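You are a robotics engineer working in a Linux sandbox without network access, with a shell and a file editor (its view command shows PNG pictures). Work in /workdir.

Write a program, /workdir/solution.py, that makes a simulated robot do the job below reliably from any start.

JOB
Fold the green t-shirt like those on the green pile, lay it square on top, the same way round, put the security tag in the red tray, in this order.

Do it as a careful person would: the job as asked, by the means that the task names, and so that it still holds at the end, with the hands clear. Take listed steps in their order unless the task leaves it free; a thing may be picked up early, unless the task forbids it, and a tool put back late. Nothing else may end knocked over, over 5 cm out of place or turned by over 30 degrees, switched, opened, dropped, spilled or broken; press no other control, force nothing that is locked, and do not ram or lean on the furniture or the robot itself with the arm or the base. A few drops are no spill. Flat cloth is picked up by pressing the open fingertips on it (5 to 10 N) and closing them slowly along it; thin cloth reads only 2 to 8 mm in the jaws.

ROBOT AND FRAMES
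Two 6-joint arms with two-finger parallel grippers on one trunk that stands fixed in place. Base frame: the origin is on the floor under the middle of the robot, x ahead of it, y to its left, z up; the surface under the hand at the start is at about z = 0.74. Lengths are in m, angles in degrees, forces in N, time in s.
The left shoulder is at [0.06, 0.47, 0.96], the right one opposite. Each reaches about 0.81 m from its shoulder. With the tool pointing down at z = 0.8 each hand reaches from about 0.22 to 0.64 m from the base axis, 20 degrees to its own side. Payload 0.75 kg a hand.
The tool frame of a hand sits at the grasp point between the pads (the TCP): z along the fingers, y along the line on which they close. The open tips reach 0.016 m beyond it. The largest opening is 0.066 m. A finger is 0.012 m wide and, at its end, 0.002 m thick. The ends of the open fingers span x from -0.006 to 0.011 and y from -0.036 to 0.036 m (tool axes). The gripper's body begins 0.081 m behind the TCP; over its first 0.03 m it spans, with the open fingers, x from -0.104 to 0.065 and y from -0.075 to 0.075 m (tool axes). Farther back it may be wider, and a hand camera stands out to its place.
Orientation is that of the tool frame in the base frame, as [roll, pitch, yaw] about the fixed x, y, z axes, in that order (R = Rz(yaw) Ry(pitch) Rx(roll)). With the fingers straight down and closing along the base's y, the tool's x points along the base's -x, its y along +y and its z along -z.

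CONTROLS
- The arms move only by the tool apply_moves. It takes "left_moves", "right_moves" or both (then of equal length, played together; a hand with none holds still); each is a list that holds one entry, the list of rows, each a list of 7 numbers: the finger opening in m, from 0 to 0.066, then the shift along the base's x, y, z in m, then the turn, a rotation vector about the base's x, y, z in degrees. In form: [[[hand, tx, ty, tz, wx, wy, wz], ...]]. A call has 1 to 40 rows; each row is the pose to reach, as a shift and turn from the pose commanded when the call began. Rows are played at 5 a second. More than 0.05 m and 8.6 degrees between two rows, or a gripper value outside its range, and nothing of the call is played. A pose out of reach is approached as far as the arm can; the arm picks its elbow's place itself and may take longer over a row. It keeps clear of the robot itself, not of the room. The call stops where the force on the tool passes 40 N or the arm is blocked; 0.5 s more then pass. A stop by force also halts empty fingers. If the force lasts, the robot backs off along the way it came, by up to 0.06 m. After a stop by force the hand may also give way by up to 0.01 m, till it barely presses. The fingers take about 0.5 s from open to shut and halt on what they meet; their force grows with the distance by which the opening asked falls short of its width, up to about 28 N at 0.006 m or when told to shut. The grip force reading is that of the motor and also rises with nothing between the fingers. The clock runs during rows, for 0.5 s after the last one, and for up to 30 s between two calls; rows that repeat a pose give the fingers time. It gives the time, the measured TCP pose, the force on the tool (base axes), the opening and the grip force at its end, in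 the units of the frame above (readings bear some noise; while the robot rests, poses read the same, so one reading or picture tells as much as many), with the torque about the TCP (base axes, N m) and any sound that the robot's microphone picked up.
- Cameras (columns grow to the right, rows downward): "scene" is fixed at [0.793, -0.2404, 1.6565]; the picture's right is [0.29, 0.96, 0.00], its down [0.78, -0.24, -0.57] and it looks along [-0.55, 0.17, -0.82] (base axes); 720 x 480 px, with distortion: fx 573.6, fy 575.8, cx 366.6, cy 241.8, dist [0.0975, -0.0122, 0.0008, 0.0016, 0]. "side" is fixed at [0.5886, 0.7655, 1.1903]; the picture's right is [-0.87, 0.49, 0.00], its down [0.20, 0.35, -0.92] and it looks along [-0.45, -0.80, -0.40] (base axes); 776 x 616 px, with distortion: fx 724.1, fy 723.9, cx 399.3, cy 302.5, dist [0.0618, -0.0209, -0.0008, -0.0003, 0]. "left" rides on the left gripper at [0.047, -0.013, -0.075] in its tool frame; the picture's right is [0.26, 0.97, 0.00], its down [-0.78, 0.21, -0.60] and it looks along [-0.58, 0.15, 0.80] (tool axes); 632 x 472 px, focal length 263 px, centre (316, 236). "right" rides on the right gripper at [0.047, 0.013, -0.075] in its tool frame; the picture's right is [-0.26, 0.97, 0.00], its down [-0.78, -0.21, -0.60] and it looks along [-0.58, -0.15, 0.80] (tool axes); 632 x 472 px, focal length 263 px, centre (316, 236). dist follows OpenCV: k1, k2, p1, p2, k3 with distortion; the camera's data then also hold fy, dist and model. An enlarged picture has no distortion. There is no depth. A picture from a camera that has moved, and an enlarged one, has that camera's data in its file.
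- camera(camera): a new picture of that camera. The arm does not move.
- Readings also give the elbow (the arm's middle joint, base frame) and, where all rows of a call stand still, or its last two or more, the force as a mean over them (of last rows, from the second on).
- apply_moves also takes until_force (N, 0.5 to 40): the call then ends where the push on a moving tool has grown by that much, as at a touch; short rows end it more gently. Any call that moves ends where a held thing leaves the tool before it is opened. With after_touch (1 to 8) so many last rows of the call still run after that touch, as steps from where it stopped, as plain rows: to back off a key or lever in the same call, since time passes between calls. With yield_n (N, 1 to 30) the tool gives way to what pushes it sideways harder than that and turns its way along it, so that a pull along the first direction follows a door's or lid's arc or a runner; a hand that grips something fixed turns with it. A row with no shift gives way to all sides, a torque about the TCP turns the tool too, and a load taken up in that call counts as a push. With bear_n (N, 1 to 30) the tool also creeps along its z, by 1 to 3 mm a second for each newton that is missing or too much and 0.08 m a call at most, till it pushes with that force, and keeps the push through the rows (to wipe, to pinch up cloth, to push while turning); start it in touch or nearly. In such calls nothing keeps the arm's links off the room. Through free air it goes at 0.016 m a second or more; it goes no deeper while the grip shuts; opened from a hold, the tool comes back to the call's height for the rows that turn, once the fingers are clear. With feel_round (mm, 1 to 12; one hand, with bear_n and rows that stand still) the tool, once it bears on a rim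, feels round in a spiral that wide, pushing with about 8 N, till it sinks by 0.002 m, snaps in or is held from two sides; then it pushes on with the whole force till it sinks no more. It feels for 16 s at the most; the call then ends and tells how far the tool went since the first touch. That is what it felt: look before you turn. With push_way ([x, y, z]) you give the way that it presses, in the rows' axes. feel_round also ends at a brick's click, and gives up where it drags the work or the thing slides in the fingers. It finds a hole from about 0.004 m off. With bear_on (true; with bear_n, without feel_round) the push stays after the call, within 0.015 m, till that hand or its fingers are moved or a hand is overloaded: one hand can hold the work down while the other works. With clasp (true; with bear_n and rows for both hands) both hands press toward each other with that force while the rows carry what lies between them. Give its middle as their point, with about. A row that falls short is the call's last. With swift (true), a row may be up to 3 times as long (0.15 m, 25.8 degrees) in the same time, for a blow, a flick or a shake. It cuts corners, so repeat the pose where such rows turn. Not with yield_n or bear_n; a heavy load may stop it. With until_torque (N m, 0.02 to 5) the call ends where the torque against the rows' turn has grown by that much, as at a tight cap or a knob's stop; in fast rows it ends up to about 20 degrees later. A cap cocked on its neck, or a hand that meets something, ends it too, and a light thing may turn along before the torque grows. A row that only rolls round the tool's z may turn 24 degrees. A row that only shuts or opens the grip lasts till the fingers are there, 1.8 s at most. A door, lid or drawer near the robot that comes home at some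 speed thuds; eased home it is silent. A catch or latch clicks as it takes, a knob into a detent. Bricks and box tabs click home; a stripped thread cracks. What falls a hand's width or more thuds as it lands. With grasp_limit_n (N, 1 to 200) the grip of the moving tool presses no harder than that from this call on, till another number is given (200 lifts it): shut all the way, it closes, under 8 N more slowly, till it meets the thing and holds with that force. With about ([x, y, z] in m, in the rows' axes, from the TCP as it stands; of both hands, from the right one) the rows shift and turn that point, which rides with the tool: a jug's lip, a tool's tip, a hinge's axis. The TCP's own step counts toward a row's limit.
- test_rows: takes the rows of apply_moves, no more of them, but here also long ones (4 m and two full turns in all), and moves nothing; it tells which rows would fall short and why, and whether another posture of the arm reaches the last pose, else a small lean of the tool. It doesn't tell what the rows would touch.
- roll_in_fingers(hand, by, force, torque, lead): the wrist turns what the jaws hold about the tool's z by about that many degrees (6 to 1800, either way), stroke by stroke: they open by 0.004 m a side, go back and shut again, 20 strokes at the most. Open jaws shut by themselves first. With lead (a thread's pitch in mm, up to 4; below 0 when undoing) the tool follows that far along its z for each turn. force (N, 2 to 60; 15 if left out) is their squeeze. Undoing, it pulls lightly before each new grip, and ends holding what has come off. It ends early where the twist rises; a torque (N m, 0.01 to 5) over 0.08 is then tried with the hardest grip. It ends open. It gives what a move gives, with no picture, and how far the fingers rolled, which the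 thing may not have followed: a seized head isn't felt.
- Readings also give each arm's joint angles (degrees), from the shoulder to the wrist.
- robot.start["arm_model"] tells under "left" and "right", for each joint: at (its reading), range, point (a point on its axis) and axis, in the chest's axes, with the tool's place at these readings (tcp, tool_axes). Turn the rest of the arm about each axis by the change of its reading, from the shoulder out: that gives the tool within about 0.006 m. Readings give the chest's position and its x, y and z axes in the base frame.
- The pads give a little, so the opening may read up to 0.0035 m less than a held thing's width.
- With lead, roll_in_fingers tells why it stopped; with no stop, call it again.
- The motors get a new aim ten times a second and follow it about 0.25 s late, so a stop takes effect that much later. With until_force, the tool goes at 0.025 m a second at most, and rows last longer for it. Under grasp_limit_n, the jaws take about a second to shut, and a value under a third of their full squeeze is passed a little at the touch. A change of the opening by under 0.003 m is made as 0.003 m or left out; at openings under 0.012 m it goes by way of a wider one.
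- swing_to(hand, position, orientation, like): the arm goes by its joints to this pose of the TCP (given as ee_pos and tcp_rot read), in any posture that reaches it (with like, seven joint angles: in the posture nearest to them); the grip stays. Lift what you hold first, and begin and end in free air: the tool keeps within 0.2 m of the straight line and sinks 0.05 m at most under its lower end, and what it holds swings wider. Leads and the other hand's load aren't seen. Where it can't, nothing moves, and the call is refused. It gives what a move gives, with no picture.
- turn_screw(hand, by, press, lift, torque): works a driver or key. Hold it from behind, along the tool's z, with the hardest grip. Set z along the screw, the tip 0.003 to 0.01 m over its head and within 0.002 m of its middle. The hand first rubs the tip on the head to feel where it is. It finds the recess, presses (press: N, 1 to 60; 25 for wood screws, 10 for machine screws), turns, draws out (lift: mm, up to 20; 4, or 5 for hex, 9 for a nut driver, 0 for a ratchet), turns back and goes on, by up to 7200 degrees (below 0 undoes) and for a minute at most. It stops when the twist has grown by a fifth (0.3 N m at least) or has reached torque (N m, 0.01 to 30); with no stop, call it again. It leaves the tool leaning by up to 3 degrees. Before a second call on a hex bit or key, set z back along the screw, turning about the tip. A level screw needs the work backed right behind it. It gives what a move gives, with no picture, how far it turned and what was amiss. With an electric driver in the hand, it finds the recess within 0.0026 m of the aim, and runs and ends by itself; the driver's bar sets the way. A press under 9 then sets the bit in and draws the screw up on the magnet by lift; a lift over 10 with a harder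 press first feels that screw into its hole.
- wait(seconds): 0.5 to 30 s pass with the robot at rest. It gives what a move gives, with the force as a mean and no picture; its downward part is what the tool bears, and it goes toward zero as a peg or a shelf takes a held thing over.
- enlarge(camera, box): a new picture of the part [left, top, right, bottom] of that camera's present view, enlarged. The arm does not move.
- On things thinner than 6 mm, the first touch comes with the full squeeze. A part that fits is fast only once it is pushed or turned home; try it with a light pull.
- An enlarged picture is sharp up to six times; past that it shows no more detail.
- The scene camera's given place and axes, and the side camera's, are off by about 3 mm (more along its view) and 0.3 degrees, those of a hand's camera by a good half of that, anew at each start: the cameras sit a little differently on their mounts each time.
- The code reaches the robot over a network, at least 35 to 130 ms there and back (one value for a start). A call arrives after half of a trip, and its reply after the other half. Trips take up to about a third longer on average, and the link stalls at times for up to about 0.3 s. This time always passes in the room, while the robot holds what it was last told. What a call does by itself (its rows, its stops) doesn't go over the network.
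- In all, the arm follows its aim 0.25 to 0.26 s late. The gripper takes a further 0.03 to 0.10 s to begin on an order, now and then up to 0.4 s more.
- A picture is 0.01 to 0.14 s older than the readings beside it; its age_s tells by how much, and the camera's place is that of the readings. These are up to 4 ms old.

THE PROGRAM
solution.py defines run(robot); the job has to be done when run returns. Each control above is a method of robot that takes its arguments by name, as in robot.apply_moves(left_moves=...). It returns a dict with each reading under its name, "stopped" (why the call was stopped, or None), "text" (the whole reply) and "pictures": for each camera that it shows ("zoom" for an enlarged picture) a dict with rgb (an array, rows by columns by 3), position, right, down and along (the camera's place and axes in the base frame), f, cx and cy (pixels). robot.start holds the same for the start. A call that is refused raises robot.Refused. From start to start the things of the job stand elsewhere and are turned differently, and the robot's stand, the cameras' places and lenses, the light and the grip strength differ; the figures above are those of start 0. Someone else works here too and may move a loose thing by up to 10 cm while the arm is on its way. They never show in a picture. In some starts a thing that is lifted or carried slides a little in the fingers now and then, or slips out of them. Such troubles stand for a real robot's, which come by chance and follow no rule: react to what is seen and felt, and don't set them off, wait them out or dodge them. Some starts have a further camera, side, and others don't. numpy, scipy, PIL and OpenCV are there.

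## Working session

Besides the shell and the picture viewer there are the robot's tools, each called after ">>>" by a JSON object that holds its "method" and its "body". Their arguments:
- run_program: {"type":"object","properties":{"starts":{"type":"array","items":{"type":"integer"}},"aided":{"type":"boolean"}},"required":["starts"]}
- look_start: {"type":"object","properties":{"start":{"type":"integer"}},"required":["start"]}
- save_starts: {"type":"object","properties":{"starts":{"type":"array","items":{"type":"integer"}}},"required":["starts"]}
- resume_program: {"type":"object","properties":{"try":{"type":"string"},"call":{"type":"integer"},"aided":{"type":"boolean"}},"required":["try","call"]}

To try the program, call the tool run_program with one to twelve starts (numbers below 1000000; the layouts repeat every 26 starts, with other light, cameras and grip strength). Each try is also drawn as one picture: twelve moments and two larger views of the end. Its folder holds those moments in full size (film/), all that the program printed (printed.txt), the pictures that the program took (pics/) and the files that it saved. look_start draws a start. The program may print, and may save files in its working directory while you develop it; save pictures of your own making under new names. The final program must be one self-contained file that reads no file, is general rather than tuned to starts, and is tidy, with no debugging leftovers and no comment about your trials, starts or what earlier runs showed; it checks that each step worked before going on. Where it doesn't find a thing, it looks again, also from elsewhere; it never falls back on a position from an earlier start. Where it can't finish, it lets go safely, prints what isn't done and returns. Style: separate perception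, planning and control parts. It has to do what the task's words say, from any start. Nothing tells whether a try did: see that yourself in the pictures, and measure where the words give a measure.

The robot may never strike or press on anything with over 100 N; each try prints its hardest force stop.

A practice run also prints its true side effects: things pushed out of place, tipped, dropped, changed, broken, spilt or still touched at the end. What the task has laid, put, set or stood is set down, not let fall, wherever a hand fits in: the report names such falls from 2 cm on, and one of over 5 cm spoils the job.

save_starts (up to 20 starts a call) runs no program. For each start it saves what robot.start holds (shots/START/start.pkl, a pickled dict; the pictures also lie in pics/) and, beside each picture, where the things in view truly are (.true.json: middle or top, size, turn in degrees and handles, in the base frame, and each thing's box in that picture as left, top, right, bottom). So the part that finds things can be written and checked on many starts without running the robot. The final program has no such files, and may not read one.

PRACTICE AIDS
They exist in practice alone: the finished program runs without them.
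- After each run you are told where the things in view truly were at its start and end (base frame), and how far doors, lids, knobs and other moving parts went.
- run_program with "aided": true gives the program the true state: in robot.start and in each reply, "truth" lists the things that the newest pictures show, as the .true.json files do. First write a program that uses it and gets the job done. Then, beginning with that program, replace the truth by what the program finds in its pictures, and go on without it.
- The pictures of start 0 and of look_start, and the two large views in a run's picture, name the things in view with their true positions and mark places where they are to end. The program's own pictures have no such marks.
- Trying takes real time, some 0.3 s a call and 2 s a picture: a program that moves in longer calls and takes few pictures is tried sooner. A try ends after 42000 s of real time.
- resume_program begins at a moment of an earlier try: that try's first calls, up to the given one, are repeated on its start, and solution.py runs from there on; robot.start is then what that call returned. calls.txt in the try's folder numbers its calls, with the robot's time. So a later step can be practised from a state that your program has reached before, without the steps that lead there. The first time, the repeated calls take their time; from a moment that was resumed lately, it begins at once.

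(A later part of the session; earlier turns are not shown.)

View /workdir/view/a.png

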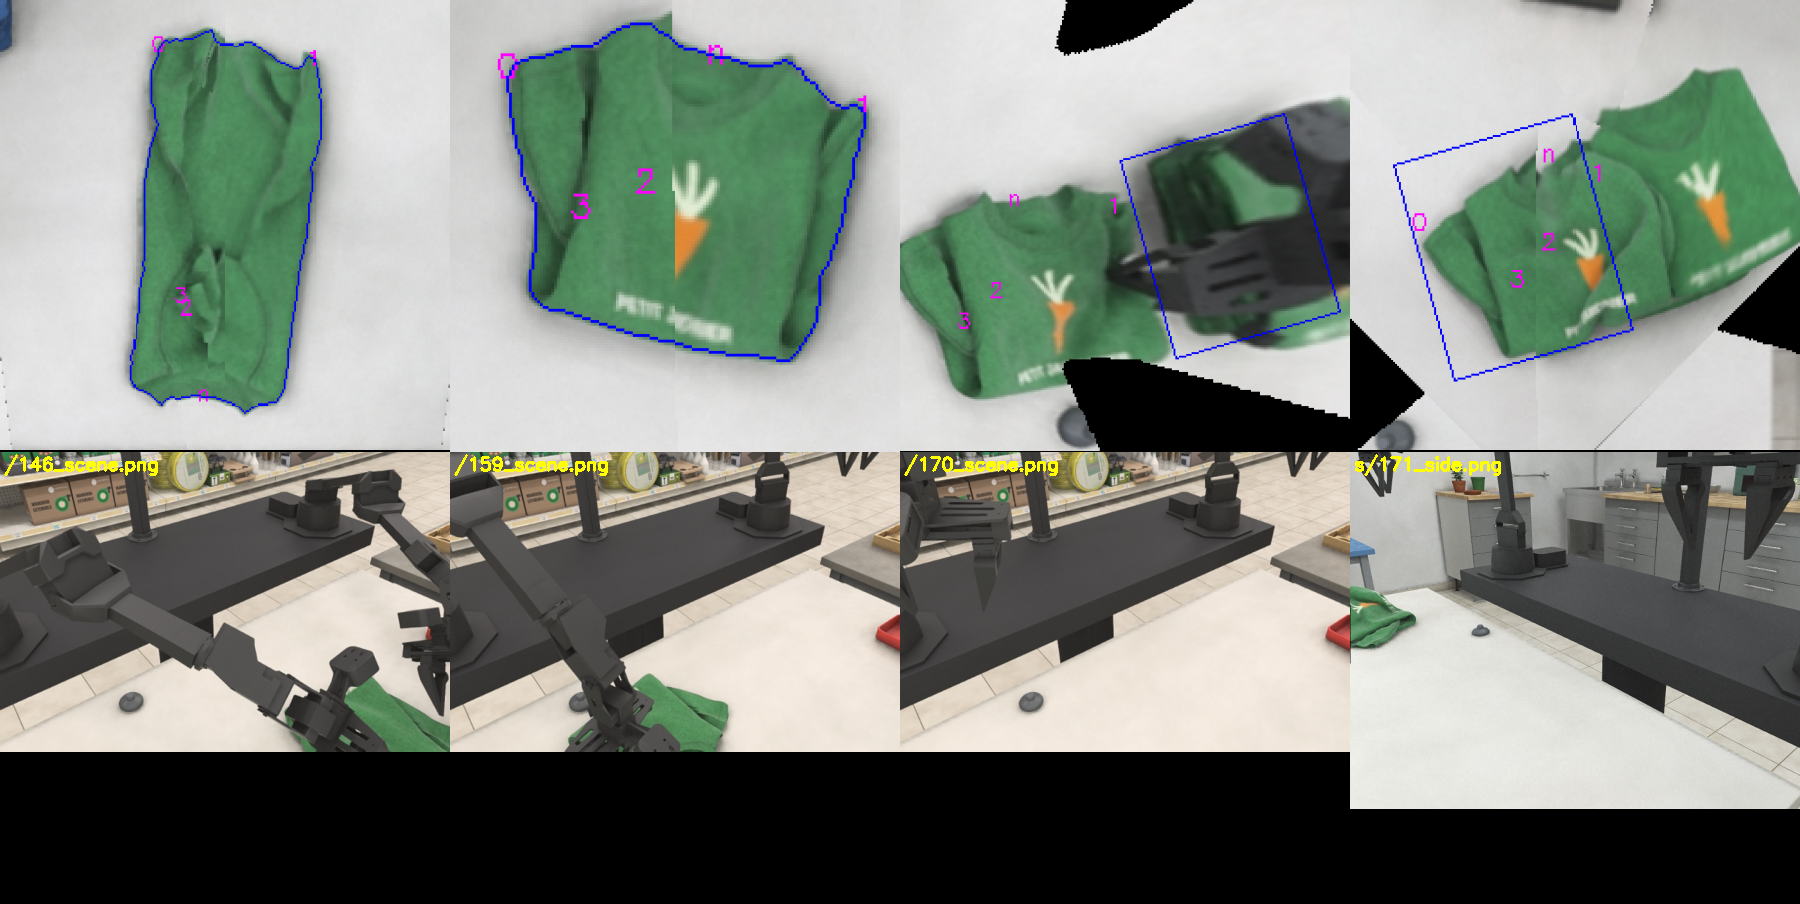

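```bash
cd /workdir && wc -l src/*.py dev/*.py tools/*.py && cat src/a_geometry.py
```

```text
  159 src/a_geometry.py
  485 src/b_vision.py
  183 src/c_plan.py
  218 src/d_control.py
  189 src/e_job.py
   93 dev/base0.py
   43 dev/dbg.py
   80 dev/e6.py
   30 dev/hooks.py
    4 tools/build.py
   18 tools/camerr.py
   82 tools/fitcal.py
   35 tools/lib.py
   54 tools/mock.py
   16 tools/mont.py
   17 tools/seq.py
   16 tools/show.py
 1722 total
"""Fold the green t-shirt, lay it on the green pile, put the security tag in the red tray."""
from collections import namedtuple

import cv2
import numpy as np
from scipy import ndimage
from scipy.optimize import least_squares, minimize
from scipy.spatial.transform import Rotation

# ======================================================================
# Geometry and kinematics
# ======================================================================

HANDS = ("left", "right")
SIDE = {"left": 1.0, "right": -1.0}
OTHER = {"left": "right", "right": "left"}
SHOULDER = {hand: np.array([0.06, 0.47 * SIDE[hand], 0.96]) for hand in HANDS}
UPPER_ARM, FOREARM, WRIST = 0.30594, 0.3, 0.2
UPPER_ARM_BEND = 11.31
JOINT_LOW = np.array([-170.0, -100.0, 14.0, -170.0, -100.0, -170.0])
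JOINT_HIGH = np.array([170.0, 68.0, 170.0, 170.0, 122.0, 170.0])
FINGERS_DOWN = np.diag([-1.0, 1.0, -1.0])
TIP = 0.016                 # the fingertips reach this far beyond the TCP
OPEN = 0.066
TABLE_Z = 0.74
UP = np.array([0.0, 0.0, 1.0])

Pose = namedtuple("Pose", "p R")


class Trouble(Exception):
    """A step did not work."""


def rot_z(degrees):
    c, s = np.cos(np.radians(degrees)), np.sin(np.radians(degrees))
    return np.array([[c, -s, 0.0], [s, c, 0.0], [0.0, 0.0, 1.0]])


def rot_y(degrees):
    c, s = np.cos(np.radians(degrees)), np.sin(np.radians(degrees))
    return np.array([[c, 0.0, s], [0.0, 1.0, 0.0], [-s, 0.0, c]])


def turn_matrix(vector):
    """The rotation of a rotation vector in degrees."""
    return cv2.Rodrigues(np.radians(np.asarray(vector, float)))[0]


def turn_vector(matrix):
    return Rotation.from_matrix(matrix).as_rotvec(degrees=True)


def wrap(degrees):
    return (degrees + 180.0) % 360.0 - 180.0


def bearing(vector):
    return np.degrees(np.arctan2(vector[1], vector[0]))


def direction(degrees):
    return np.array([np.cos(np.radians(degrees)), np.sin(np.radians(degrees))])


def unit(vector):
    return vector / (np.linalg.norm(vector) + 1e-12)


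def across(vector):
    """The plane vector a quarter turn to the left."""
    return np.array([-vector[1], vector[0]])


def distance(a, b):
    return float(np.linalg.norm(np.asarray(a) - np.asarray(b)))


def at(xy, z):
    return np.array([xy[0], xy[1], z], float)


def placed(points, frame):
    """Plane points given in a frame (x, y, yaw), in the base frame."""
    return np.asarray(points, float) @ rot_z(frame[2])[:2, :2].T + np.asarray(frame[:2])


def seen_from(points, frame):
    """Plane points given in the base frame, in a frame (x, y, yaw)."""
    return (np.asarray(points, float) - np.asarray(frame[:2])) @ rot_z(frame[2])[:2, :2]


def tool(yaw, lean=0.0, lean_to=None):
    """Fingers down, closing across the heading yaw, then leaning to point toward lean_to."""
    axis = at(-across(direction(yaw if lean_to is None else lean_to)), 0.0)
    return turn_matrix(axis * lean) @ rot_z(yaw) @ FINGERS_DOWN


def heading(hand, point):
    return bearing(np.asarray(point)[:2] - SHOULDER[hand][:2])


def arm_points(hand, q):
    """Elbow and wrist centre at the joint angles q."""
    waist = rot_z(q[0])
    elbow = SHOULDER[hand] + UPPER_ARM * waist @ rot_y(q[1] + UPPER_ARM_BEND)[:, 2]
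    return elbow, elbow + FOREARM * waist @ rot_y(q[1] + q[2])[:, 2]


def forward(hand, q):
    R = rot_z(q[0]) @ rot_y(q[1] + q[2]) @ rot_z(q[3]) @ rot_y(q[4]) @ rot_z(q[5])
    return Pose(arm_points(hand, q)[1] + WRIST * R[:, 2], R)


def inverse(hand, pose):
    """Joint angles with the elbow up and the forearm unflipped; too far a pose stretches the arm."""
    v = pose.p - WRIST * pose.R[:, 2] - SHOULDER[hand]
    out, span = np.hypot(v[0], v[1]), np.linalg.norm(v)
    cosine = (UPPER_ARM ** 2 + span ** 2 - FOREARM ** 2) / (2 * UPPER_ARM * span)
    upper = np.arctan2(out, v[2]) - np.arccos(np.clip(cosine, -1.0, 1.0))
    fore = np.degrees(np.arctan2(out - UPPER_ARM * np.sin(upper), v[2] - UPPER_ARM * np.cos(upper)))
    shoulder = np.degrees(upper) - UPPER_ARM_BEND
    W = (rot_z(bearing(v)) @ rot_y(fore)).T @ pose.R
    roll, spin = bearing(W[:2, 2]), bearing((-W[2, 0], W[2, 1]))
    pitch = np.degrees(np.arccos(np.clip(W[2, 2], -1.0, 1.0)))
    if abs(roll) > 110.0:
        roll, pitch, spin = wrap(roll + 180.0), -pitch, wrap(spin + 180.0)
    return np.array([bearing(v), shoulder, fore - shoulder, roll, pitch, spin])


def leeway(hand, pose):
    """Degrees by which the arm stays inside its limits and off its stretched postures."""
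    q = inverse(hand, pose)
    return min((q - JOINT_LOW).min(), (JOINT_HIGH - q).min(), q[4] - 8.0, 80.0 - abs(q[3]))


class ArmErrors:
    """The offsets between an arm's read and true joint angles, and of its camera on its mount."""

    def __init__(self, hand, values=None):
        self.hand = hand
        self.values = np.zeros(12) if values is None else np.asarray(values, float)

    def shifted(self, pose, sign, q=None):
        q = inverse(self.hand, pose) if q is None else q
        before, after = forward(self.hand, q), forward(self.hand, q + sign * self.values[:6])
        return Pose(pose.p + after.p - before.p, after.R @ before.R.T @ pose.R)

    def true(self, read, q=None):
        return self.shifted(read, 1.0, q)

    def read(self, true):
        return self.shifted(true, -1.0)

    def camera(self, read, camera, q=None):
        """The true pose of the camera whose pose was given beside the tool pose read."""
        true = self.true(read, q)
        offset = read.R.T @ (camera.p - read.p) + self.values[9:]
        return Pose(true.p + true.R @ offset, true.R @ turn_matrix(self.values[6:9]) @ read.R.T @ camera.R)
```

```bash
cd /workdir && cat src/b_vision.py
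```

```text
# ======================================================================
# Perception: pictures and maps of the table
# ======================================================================

UNKNOWN, PLAIN, GREEN, RED, ORANGE, BLUE, GREY = range(7)
CELL = 0.002
MAP_ORIGIN = np.array([0.08, -0.9])
MAP_SHAPE = (470, 860)


def disc(radius):
    return cv2.getStructuringElement(cv2.MORPH_ELLIPSE, (2 * int(radius) + 1,) * 2)


def grown(mask, radius):
    return cv2.dilate(mask.astype(np.uint8), disc(radius)) > 0


def opened(mask, radius):
    return cv2.morphologyEx(mask.astype(np.uint8), cv2.MORPH_OPEN, disc(radius)) > 0


def closed(mask, radius):
    return cv2.morphologyEx(mask.astype(np.uint8), cv2.MORPH_CLOSE, disc(radius)) > 0


def blobs(mask, least):
    """The connected parts of a mask with at least so many pixels, the largest first."""
    count, labels, stats, _ = cv2.connectedComponentsWithStats(mask.astype(np.uint8))
    order = sorted(range(1, count), key=lambda i: -stats[i, cv2.CC_STAT_AREA])
    return [labels == i for i in order if stats[i, cv2.CC_STAT_AREA] >= least]


def colour_classes(image):
    """Classes of the pixels of an image that is scaled so that the table reads 1."""
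    r, g, b = image.transpose(2, 0, 1)
    top = image.max(2)
    classes = np.full(top.shape, UNKNOWN, np.uint8)
    classes[top > 0.2] = GREY
    classes[top > 0.62] = PLAIN
    classes[(g > 1.24 * np.maximum(r, b)) & (g - np.maximum(r, b) > 0.03)] = GREEN
    classes[(b > 1.45 * r) & (b > 1.15 * g) & (b - r > 0.1)] = BLUE
    warm = (r > 1.45 * b) & (r > 1.25 * g) & (r - b > 0.15)
    classes[warm & (r > 1.5 * g)] = RED
    classes[warm & (g > 1.45 * b) & (r > 0.55)] = ORANGE
    return classes


class View:
    """A picture with the pose of its camera and the colour class of each pixel."""

    def __init__(self, name, picture, read=None):
        self.name, self.read = name, read
        self.given = Pose(np.array(picture["position"], float),
                          np.column_stack([picture[key] for key in ("right", "down", "along")]))
        self.pose = self.given
        self.focal = np.array([picture["f"], picture.get("fy", picture["f"])])
        self.centre = np.array([picture["cx"], picture["cy"]])
        self.dist = np.array(picture.get("dist", np.zeros(5)), float)
        self.image = picture["rgb"].astype(np.float32) / self.white(picture["rgb"])
        self.classes = colour_classes(cv2.GaussianBlur(self.image, (0, 0), 0.7))
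        self.hidden = np.zeros(self.classes.shape, bool)

    def white(self, rgb):
        """The colour that the pale table has in this picture."""
        pixels = np.indices(rgb.shape[:2])[::-1, ::6, ::6].reshape(2, -1).T
        colours = rgb[pixels[:, 1], pixels[:, 0]].astype(np.float32) + 1.0
        spots = self.on_plane(pixels.astype(float), TABLE_Z)
        pale = (colours.min(1) > 0.62 * colours.max(1)) & (colours.max(1) > 0.45 * np.percentile(colours, 99.5))
        on_table = pale & (np.abs(spots - [0.6, -0.05]) < [0.3, 0.55]).all(1)
        colours = colours[on_table if on_table.sum() > 100 else pale] if pale.sum() > 20 else np.full((1, 3), 200.0)
        level = colours.sum(1)
        return np.median(colours[level >= np.percentile(level, 40)], axis=0).astype(np.float32)

    def hide(self, mask):
        self.hidden |= mask
        self.classes[mask] = UNKNOWN

    def covered_by(self, solids):
        """The pixels that convex solids, each given by its corners, take up."""
        mask = np.zeros(self.classes.shape, np.uint8)
        for corners in solids:
            local = (corners - self.pose.p) @ self.pose.R
            if local[:, 2].max() > 0.03:
                pixels = local[:, :2] / np.maximum(local[:, 2:], 0.01) * self.focal + self.centre
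                cv2.fillConvexPoly(mask, cv2.convexHull(pixels.astype(np.int32)), 1)
        return mask > 0

    def project(self, points, pose=None):
        """Pixel coordinates of points; those behind or far beside the camera come out negative."""
        pose = pose or self.pose
        local = (np.asarray(points) - pose.p) @ pose.R
        xy = local[..., :2] / np.maximum(local[..., 2:], 1e-3)
        r2 = (xy ** 2).sum(-1, keepdims=True)
        if self.dist.any():
            k1, k2, p1, p2 = self.dist[:4]
            xy = xy * (1 + k1 * r2 + k2 * r2 ** 2 + 2 * (xy @ [p2, p1])[..., None]) + r2 * [p2, p1]
        return np.where(r2 < 4.0, xy * self.focal + self.centre - 0.5, -99.0)

    def rays(self, pixels):
        matrix = np.array([[self.focal[0], 0, self.centre[0]], [0, self.focal[1], self.centre[1]], [0, 0, 1]])
        xy = cv2.undistortPoints(np.reshape(pixels, (-1, 1, 2)) + 0.5, matrix, self.dist)[:, 0]
        return np.column_stack([xy, np.ones(len(xy))]) @ self.pose.R.T

    def on_plane(self, pixels, z):
        rays = self.rays(pixels)
        return (self.pose.p + rays * (z - self.pose.p[2]) / np.minimum(rays[:, 2:], -1e-3))[:, :2]

    def sample(self, layer, points, mode=cv2.INTER_NEAREST):
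        """The values of a layer of this picture at a grid of points; zero outside of the picture."""
        return cv2.remap(layer, self.project(points).astype(np.float32), None, mode)


def map_points(z):
    cells = np.indices(MAP_SHAPE, np.float32).transpose(1, 2, 0)
    return np.dstack([cells * CELL + MAP_ORIGIN, np.full(MAP_SHAPE, z)]).astype(np.float32)


def points_of(mask):
    return np.argwhere(mask) * CELL + MAP_ORIGIN


def cells_of(points):
    return (np.asarray(points) - MAP_ORIGIN) / CELL


def value_at(layer, points):
    cells = np.moveaxis(cells_of(points), -1, 0)
    values = ndimage.map_coordinates(layer.astype(np.float32, copy=False), cells.reshape(2, -1),
                                     order=1, mode="nearest")
    return values.reshape(cells.shape[1:])


def region(polygon):
    mask = np.zeros(MAP_SHAPE, np.uint8)
    cv2.fillPoly(mask, [np.round(cells_of(polygon)[:, ::-1] * 16).astype(np.int32)], 1, shift=4)
    return mask > 0


def rectangle(length, width, frame=(0.0, 0.0, 0.0)):
    return placed(np.array([[1, 1], [-1, 1], [-1, -1], [1, -1]]) * [length / 2, width / 2], frame)


def signed_distance(mask):
    """Distance to the outline of a mask in metres, negative inside."""
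    inside, outside = (cv2.distanceTransform(m.astype(np.uint8), cv2.DIST_L2, 5) for m in (mask, ~mask))
    return np.where(mask, 0.5 - inside, outside - 0.5).astype(np.float32) * np.float32(CELL)


def outline_of(mask):
    contours, _ = cv2.findContours(mask.astype(np.uint8), cv2.RETR_EXTERNAL, cv2.CHAIN_APPROX_NONE)
    return max(contours, key=len)[:, 0, ::-1] * CELL + MAP_ORIGIN


def colour_map(views, colours, z, solids=()):
    """Where the plane at height z has one of some colours in nearly all views, and where it is seen at all."""
    points = map_points(z)
    votes, against = np.zeros(MAP_SHAPE, np.float32), np.zeros(MAP_SHAPE, np.float32)
    for view in views:
        classes = view.sample(np.where(view.covered_by(solids), np.uint8(UNKNOWN), view.classes), points)
        weight = ((view.pose.p[2] - z) / np.linalg.norm(points - view.pose.p, axis=2)) ** 6
        match = np.isin(classes, colours)
        votes += weight * match
        against += weight * ~match * np.choose(classes, (0.0, 1.0, 1.0, 1.0, 1.0, 1.0, 0.3))
    return votes > 1.5 * against + 1e-4, votes + against > 1e-4


def top_picture(views, z):
    """The plane at height z seen from above, each cell from the view that shows it best."""
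    points = map_points(z)
    picture, best = np.zeros(MAP_SHAPE + (3,), np.float32), np.zeros(MAP_SHAPE, np.float32)
    for view in views:
        clear = view.sample((~view.hidden).astype(np.uint8), points)
        sight = np.linalg.norm(points - view.pose.p, axis=2)
        merit = clear * view.focal[0] ** 0.5 * (view.pose.p[2] - z) ** 2 / sight ** 3
        better = merit > best
        picture[better], best[better] = view.sample(view.image, points, cv2.INTER_LINEAR)[better], merit[better]
    return picture


# ======================================================================
# Perception: the tray, the tag, and the arms' errors measured on them
# ======================================================================

TRAY_SIZE = (0.14, 0.10, 0.03)
TAG_RADIUS, TAG_HEIGHT = 0.023, 0.023
PILE_SIZE, PILE_TOP = (0.229, 0.189), TABLE_Z + 0.062
RIM = np.array([direction(angle) for angle in range(0, 360, 30)])

Sighting = namedtuple("Sighting", "view kind spot pixel directions extents")


def rounded_rectangle(length, width, radius, z):
    ring = np.array([direction(angle + 0.01) for angle in range(0, 360, 15)])
    points = ring * radius + np.sign(ring) * [length / 2 - radius, width / 2 - radius]
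    return np.column_stack([points, np.full(len(points), z)])


SHAPES = {
    "tray": np.vstack([rounded_rectangle(*TRAY_SIZE[:2], 0.012, TABLE_Z + TRAY_SIZE[2]),
                       rounded_rectangle(TRAY_SIZE[0] - 0.006, TRAY_SIZE[1] - 0.006, 0.012, TABLE_Z)]),
    "tag": np.vstack([rounded_rectangle(2 * r, 2 * r, r, TABLE_Z + z) for r, z in
                      ((0.02, 0.0), (TAG_RADIUS, 0.005), (0.006, TAG_HEIGHT))]),
}


def sighting(view, kind, blob, z, whole):
    """A blob with its place on the plane z and its extents in the directions where nothing hides it."""
    pixels = np.argwhere(blob)[:, ::-1].astype(float)
    spots = view.on_plane(pixels[::max(1, len(pixels) // 300)], z)
    spot = spots.mean(0)
    if not (0.15 < spot[0] < 1.1 and abs(spot[1]) < 0.95) or kind == "tag" and (spot[0] > 0.75 or spot[1] > 0.6):
        return None, 0.0
    blocked = grown(np.pad(view.hidden | (view.classes == UNKNOWN) & ~grown(blob, 3), 1, constant_values=True), 4)
    blocked = blocked[1:-1, 1:-1]
    extents = pixels @ RIM.T
    free = np.array([not blocked[blob][extents[:, i] > extents[:, i].max() - 1].any() for i in range(len(RIM))])
    if free.sum() < (len(RIM) if whole else 5):
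        return None, 0.0
    area = cv2.contourArea(cv2.convexHull(spots.astype(np.float32)))
    return Sighting(view, kind, spot, pixels.mean(0), RIM[free], extents.max(0)[free] + 0.3), area


def sightings_in(view):
    """What looks like the tray, the tag or the orange print of a pile."""
    found = []
    for blob in blobs(closed(view.classes == RED, 2), 150)[:4]:
        seen, area = sighting(view, "tray", blob, TABLE_Z + 0.02, False)
        if 0.006 < area < 0.03:
            found.append(seen)
    dull = (view.classes == GREY) | (view.classes == UNKNOWN) & ~view.hidden
    for blob in blobs(opened(dull, 2), 40)[:25]:
        if blob.sum() < 9000 and (view.classes[grown(blob, 7) & ~grown(blob, 4)] == PLAIN).mean() > 0.9:
            core = blob & (view.image.mean(2) < (np.median(view.image[blob].mean(1)) + 0.8) / 2)
            seen, area = sighting(view, "tag", core, TABLE_Z + 0.008, True)
            if 0.0009 < area < 0.004:
                found.append(seen)
    for blob in blobs(view.classes == ORANGE, 12)[:6]:
        around = view.classes[grown(blob, 8) & ~grown(blob, 4)]
        for kind, colour in (("green print", GREEN), ("blue print", BLUE)):
            if (around == colour).mean() > 0.55:
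                seen, area = sighting(view, kind, blob, TABLE_Z + 0.07, True)
                if 0.0003 < area < 0.004:
                    found.append(seen)
    return found


def agreeing(sightings, kind, within):
    """The largest group of sightings of a kind that lie close together."""
    same = [s for s in sightings if s.kind == kind]
    return max(([s for s in same if distance(s.spot, t.spot) < within] for t in same), key=len, default=[])


def misfit(seen, state, camera):
    """Pixel errors of a sighting of a thing at (x, y, yaw), or of a print at (x, y, z)."""
    if seen.kind not in SHAPES:
        return 2.0 * (seen.view.project(state, camera) - seen.pixel)
    points = SHAPES[seen.kind] @ rot_z(state[2]).T + at(state, 0.0)
    return 0.7 * ((seen.view.project(points, camera) @ seen.directions.T).max(0) - seen.extents)


def locate(group):
    """The state of the one thing that a group of sightings shows."""
    spot = np.median([s.spot for s in group], axis=0)
    if group[0].kind not in SHAPES:
        return np.r_[spot, TABLE_Z + 0.07]
    yaws = (0.0, 60.0, 120.0) if group[0].kind == "tray" else (0.0,)
    fits = [least_squares(lambda x: np.concatenate([misfit(s, x, s.view.pose) for s in group] + [[1e-3 * (x[2] - yaw)]]),
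                          np.r_[spot, yaw], loss="soft_l1", x_scale=[0.01, 0.01, 5.0]) for yaw in yaws]
    return min(fits, key=lambda fit: fit.cost).x


class Calibration:
    """The errors of both arms and of the fixed cameras, fitted to sightings of things at rest."""

    ARM_SPREAD = np.r_[1.0, 1.0, 1.5, 4.0, 3.0, 3.0, [0.2] * 3, [0.002] * 3]
    MOUNT_SPREAD = np.r_[[0.3] * 3, [0.003] * 3]

    def __init__(self):
        self.arms = {hand: ArmErrors(hand) for hand in HANDS}
        self.mounts = {}
        self.things = {}
        self.error = np.inf

    def camera(self, view, q=None):
        if view.name in HANDS:
            return self.arms[view.name].camera(view.read, view.given, q)
        mount = self.mounts.get(view.name, np.zeros(6))
        return Pose(view.given.p + mount[3:], turn_matrix(mount[:3]) @ view.given.R)

    def fit(self, views, within):
        sightings = [s for view in views for s in sightings_in(view)]
        groups = {kind: agreeing(sightings, kind, within) for kind in ("tray", "tag", "green print", "blue print")}
        groups = {kind: group for kind, group in groups.items() if len(group) >= 2}
        if not groups:
            return
        fixed = sorted({view.name for view in views} - set(HANDS))
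        joints = {view: inverse(view.name, view.read) for view in views if view.name in HANDS}
        guess = np.concatenate([locate(group) for group in groups.values()])
        spread = np.concatenate([self.ARM_SPREAD] * 2 + [self.MOUNT_SPREAD] * len(fixed)
                                + [[0.2, 0.2, 90.0 if kind in SHAPES else 0.03] for kind in groups])
        first = len(spread) - len(guess)

        def residuals(x):
            values = x * spread
            self.arms = {hand: ArmErrors(hand, values[12 * i:12 * i + 12]) for i, hand in enumerate(HANDS)}
            self.mounts = dict(zip(fixed, values[24:first].reshape(-1, 6)))
            self.things = dict(zip(groups, (guess + values[first:]).reshape(-1, 3)))
            cameras = {view: self.camera(view, joints.get(view)) for view in views}
            errors = [misfit(s, self.things[s.kind], cameras[s.view]) for group in groups.values() for s in group]
            return np.concatenate(errors + [x])

        x = np.zeros(len(spread))
        for loss, scale in (("soft_l1", 15.0), ("soft_l1", 3.0), ("cauchy", 2.0)):
            x = least_squares(residuals, x, loss=loss, f_scale=scale, ftol=1e-3, max_nfev=10).x
        self.error = float(np.mean(np.abs(residuals(x)[:-len(spread)])))
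        for view in views:
            view.pose = self.camera(view)


# ======================================================================
# Perception: the table and the pile
# ======================================================================

def table_edges(views):
    """The near, left and right edge of the table: straight steps in brightness on which the views agree."""
    points = map_points(TABLE_Z)
    steps, counts = np.zeros((2,) + MAP_SHAPE), np.zeros((2,) + MAP_SHAPE)
    for view in views:
        level = np.log(cv2.GaussianBlur(view.sample(view.image.mean(2), points, cv2.INTER_LINEAR), (0, 0), 1.0) + 0.05)
        usable = ~grown(view.sample(np.uint8(~view.hidden & np.isin(view.classes, (UNKNOWN, PLAIN, GREY))), points) == 0, 5)
        for axis in (0, 1):
            steps[axis] += usable * np.clip(np.roll(level, -3, axis) - np.roll(level, 3, axis), -0.12, 0.12)
            counts[axis] += usable
    x, y = points[:, 0, 0], points[0, :, 1]
    along_y, along_x = np.abs(y + 0.05) < 0.42, np.abs(x - 0.5) < 0.2
    near = steps[0][:, along_y].sum(1) / (counts[0][:, along_y].sum(1) + 400)
    side = steps[1][along_x].sum(0) / (counts[1][along_x].sum(0) + 100)
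    near, side = (ndimage.gaussian_filter1d(profile, 1.5) for profile in (near, side))

    def first_step(places, strength):
        strong = np.flatnonzero(strength > max(0.03, 0.45 * strength.max()))
        return places[strong[0]] if len(strong) else places[-1]

    return (float(first_step(x[x < 0.42][::-1], near[x < 0.42][::-1])),
            float(first_step(y[y > 0.3], -side[y > 0.3])),
            float(first_step(y[y < -0.4][::-1], side[y < -0.4][::-1])))


def block(length, width, frame, top):
    """The corners of a box that stands on the table."""
    return np.array([at(corner, z) for corner in rectangle(length, width, frame) for z in (TABLE_Z, top)])


def fit_outline(field, points, guess, spread=(0.05, 0.05, 20.0), scale=0.004):
    """The frame near a guess that puts points on the outline whose signed distance is the field."""
    def residuals(x):
        return np.r_[value_at(field, placed(points, guess + x * spread)) / scale, 0.7 * x]

    x = np.zeros(3)
    for loss, width in (("soft_l1", 2.0), ("cauchy", 1.0)):
        x = least_squares(residuals, x, loss=loss, f_scale=width, diff_step=None, jac="3-point", max_nfev=40).x
    return guess + x * spread


def along_path(corners, step=0.01):
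    """Points at even steps along a chain of corners."""
    corners = np.asarray(corners, float)
    return np.vstack([np.linspace(a, b, max(2, int(distance(a, b) / step) + 1))[:-1]
                      for a, b in zip(corners[:-1], corners[1:])] + [corners[-1:]])


def green_patches(views, z, solids=()):
    """The patches of green cloth with their prints, the largest first, and where the plane is seen."""
    mask, seen = colour_map(views, (GREEN, ORANGE), z, solids)
    return [ndimage.binary_fill_holes(blob) for blob in blobs(opened(closed(mask, 2), 1), 500)], seen


def find_pile(views):
    """The frame of the pile's top shirt, x toward its collar: the green rectangle that bears a print. Or None."""
    prints = colour_map(views, (ORANGE,), PILE_TOP - 0.005)[0]
    for patch in green_patches(views, PILE_TOP - 0.008)[0]:
        centre, sides, angle = cv2.minAreaRect(outline_of(patch).astype(np.float32))
        if (prints & patch).sum() < 20 or not 0.15 < min(sides) < max(sides) < 0.34:
            continue
        to_collar = bearing(np.array(centre) - points_of(prints & patch).mean(0))
        guess = np.r_[centre, to_collar + wrap(4 * (angle - to_collar)) / 4]
        return fit_outline(signed_distance(patch), along_path(rectangle(*PILE_SIZE)[[0, 1, 2, 3, 0]]), guess)
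    return None


# ======================================================================
# Perception: the shirt
# ======================================================================

# Half of the flat shirt's outline. The frame sits between the collar's points, with x away from the hem.
SHIRT_LENGTH, HEM_WIDTH = 0.43, 0.314
FOLD = PILE_SIZE[1] / 2
HALF_SHIRT = np.array([(-0.014, 0.0), (-0.011, 0.028), (0.0, 0.045), (-0.012, 0.057), (-0.045, 0.13),
                       (-0.105, 0.24), (-0.19, 0.195), (-0.188, 0.16), (-SHIRT_LENGTH, HEM_WIDTH / 2),
                       (-SHIRT_LENGTH, 0.0)])


def both_halves(points):
    return np.vstack([points, np.asarray(points)[::-1] * [1, -1]])


class Cloth:
    """The loose shirt as it is seen from above."""

    def __init__(self, mask, printed):
        self.mask, self.printed = mask, printed
        self.field = signed_distance(mask)
        self.outline = outline_of(mask)
        self.centre = points_of(mask).mean(0)
        self.area = mask.sum() * CELL ** 2

    def share(self, polygon):
        """The part of a polygon that the cloth covers."""
        inside = region(polygon)
        return (inside & self.mask).sum() / max(inside.sum(), 1)

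    def inward(self, point, radius=0.03):
        """The way into the cloth from a point of its outline."""
        cells = points_of(self.mask)
        return unit(cells[np.linalg.norm(cells - point, axis=1) < radius].mean(0) - point)

    def tips(self):
        """The points that stand out from the bulk, the sharpest first."""
        out = value_at(signed_distance(opened(self.mask, 0.045 / CELL)), self.outline)
        out = ndimage.gaussian_filter1d(out + 0.1 * np.linalg.norm(self.outline - self.centre, axis=1), 2, mode="wrap")
        peaks = np.flatnonzero(out == ndimage.maximum_filter1d(out, 41, mode="wrap"))
        return self.outline[peaks[np.argsort(-out[peaks])]]

    def hems(self):
        """Frames of straight edges as wide as the hem with square sides, x into the cloth, with their misfit."""
        half = HEM_WIDTH / 2
        shape = along_path([(0.12, half), (0.0, half), (0.0, -half), (0.12, -half)])
        found = []
        for yaw in range(0, 360, 20):
            local = seen_from(self.outline, (0.0, 0.0, yaw))
            end = local[local[:, 0] < local[:, 0].min() + 0.08]
            guess = np.r_[placed([local[:, 0].min() + 0.02, (end[:, 1].min() + end[:, 1].max()) / 2], (0, 0, yaw)), yaw]
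            frame = fit_outline(self.field, shape, guess)
            misfit = np.minimum(np.abs(value_at(self.field, placed(shape, frame))), 0.03).mean()
            if all(distance(frame[:2], other[:2]) > 0.05 for _, other in found):
                found.append((misfit, frame))
        return sorted(found, key=lambda item: item[0])

    def corner(self, frame, way):
        """The point of the outline that lies farthest out one way, near the origin of a frame."""
        near = self.outline[np.linalg.norm(self.outline - frame[:2], axis=1) < 0.07]
        return near[np.argmax(seen_from(near, frame) @ way)] if len(near) else np.asarray(frame[:2])

    def fit(self, guess, folded=()):
        """The frame of the spread shirt, of which the sides given as +1 or -1 are folded in."""
        crease = along_path([(-0.05, FOLD), (-0.3, FOLD)])
        side = np.vstack([along_path(HALF_SHIRT[3:5]), along_path([HALF_SHIRT[7], (-0.38, HEM_WIDTH / 2)])])
        collar = along_path(np.vstack([HALF_SHIRT[:4], [(-0.022, 0.08)]]), 0.004)
        shape = np.vstack([np.vstack([collar, crease if sign in folded else side]) * [1, sign] for sign in (1, -1)])
        return fit_outline(self.field, shape, guess)

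    def collar_end(self, frame):
        """A frame moved along its axis to the far end of the cloth."""
        local = seen_from(points_of(self.mask), frame)
        local = local[np.abs(local[:, 1]) < max(0.15, np.abs(local[:, 1]).min() + 0.05)]
        end = local[:, 0].max()
        shoulders = local[local[:, 0] > end - 0.04, 1]
        return np.r_[placed([end, (shoulders.min() + shoulders.max()) / 2], frame), frame[2]]

    def near_end(self, frame):
        """How far back along the axis of a frame the cloth reaches."""
        reach = np.arange(-0.6, 0.0, CELL)
        return float(np.median([reach[np.argmax(value_at(self.field, placed(np.column_stack(
            [reach, np.full(len(reach), off)]), frame)) < 0)] for off in (-0.015, 0.0, 0.015)]))


def find_cloth(views, solids, z=TABLE_Z + 0.004):
    """The largest patch of green on the table beside some solids, or None."""
    patches = [p for p in green_patches(views, z, solids)[0] if points_of(p)[:, 0].mean() < 0.85]
    if not patches:
        return None
    return Cloth(patches[0], (colour_map(views, (ORANGE,), z, solids)[0] & patches[0]).sum() > 30)
```

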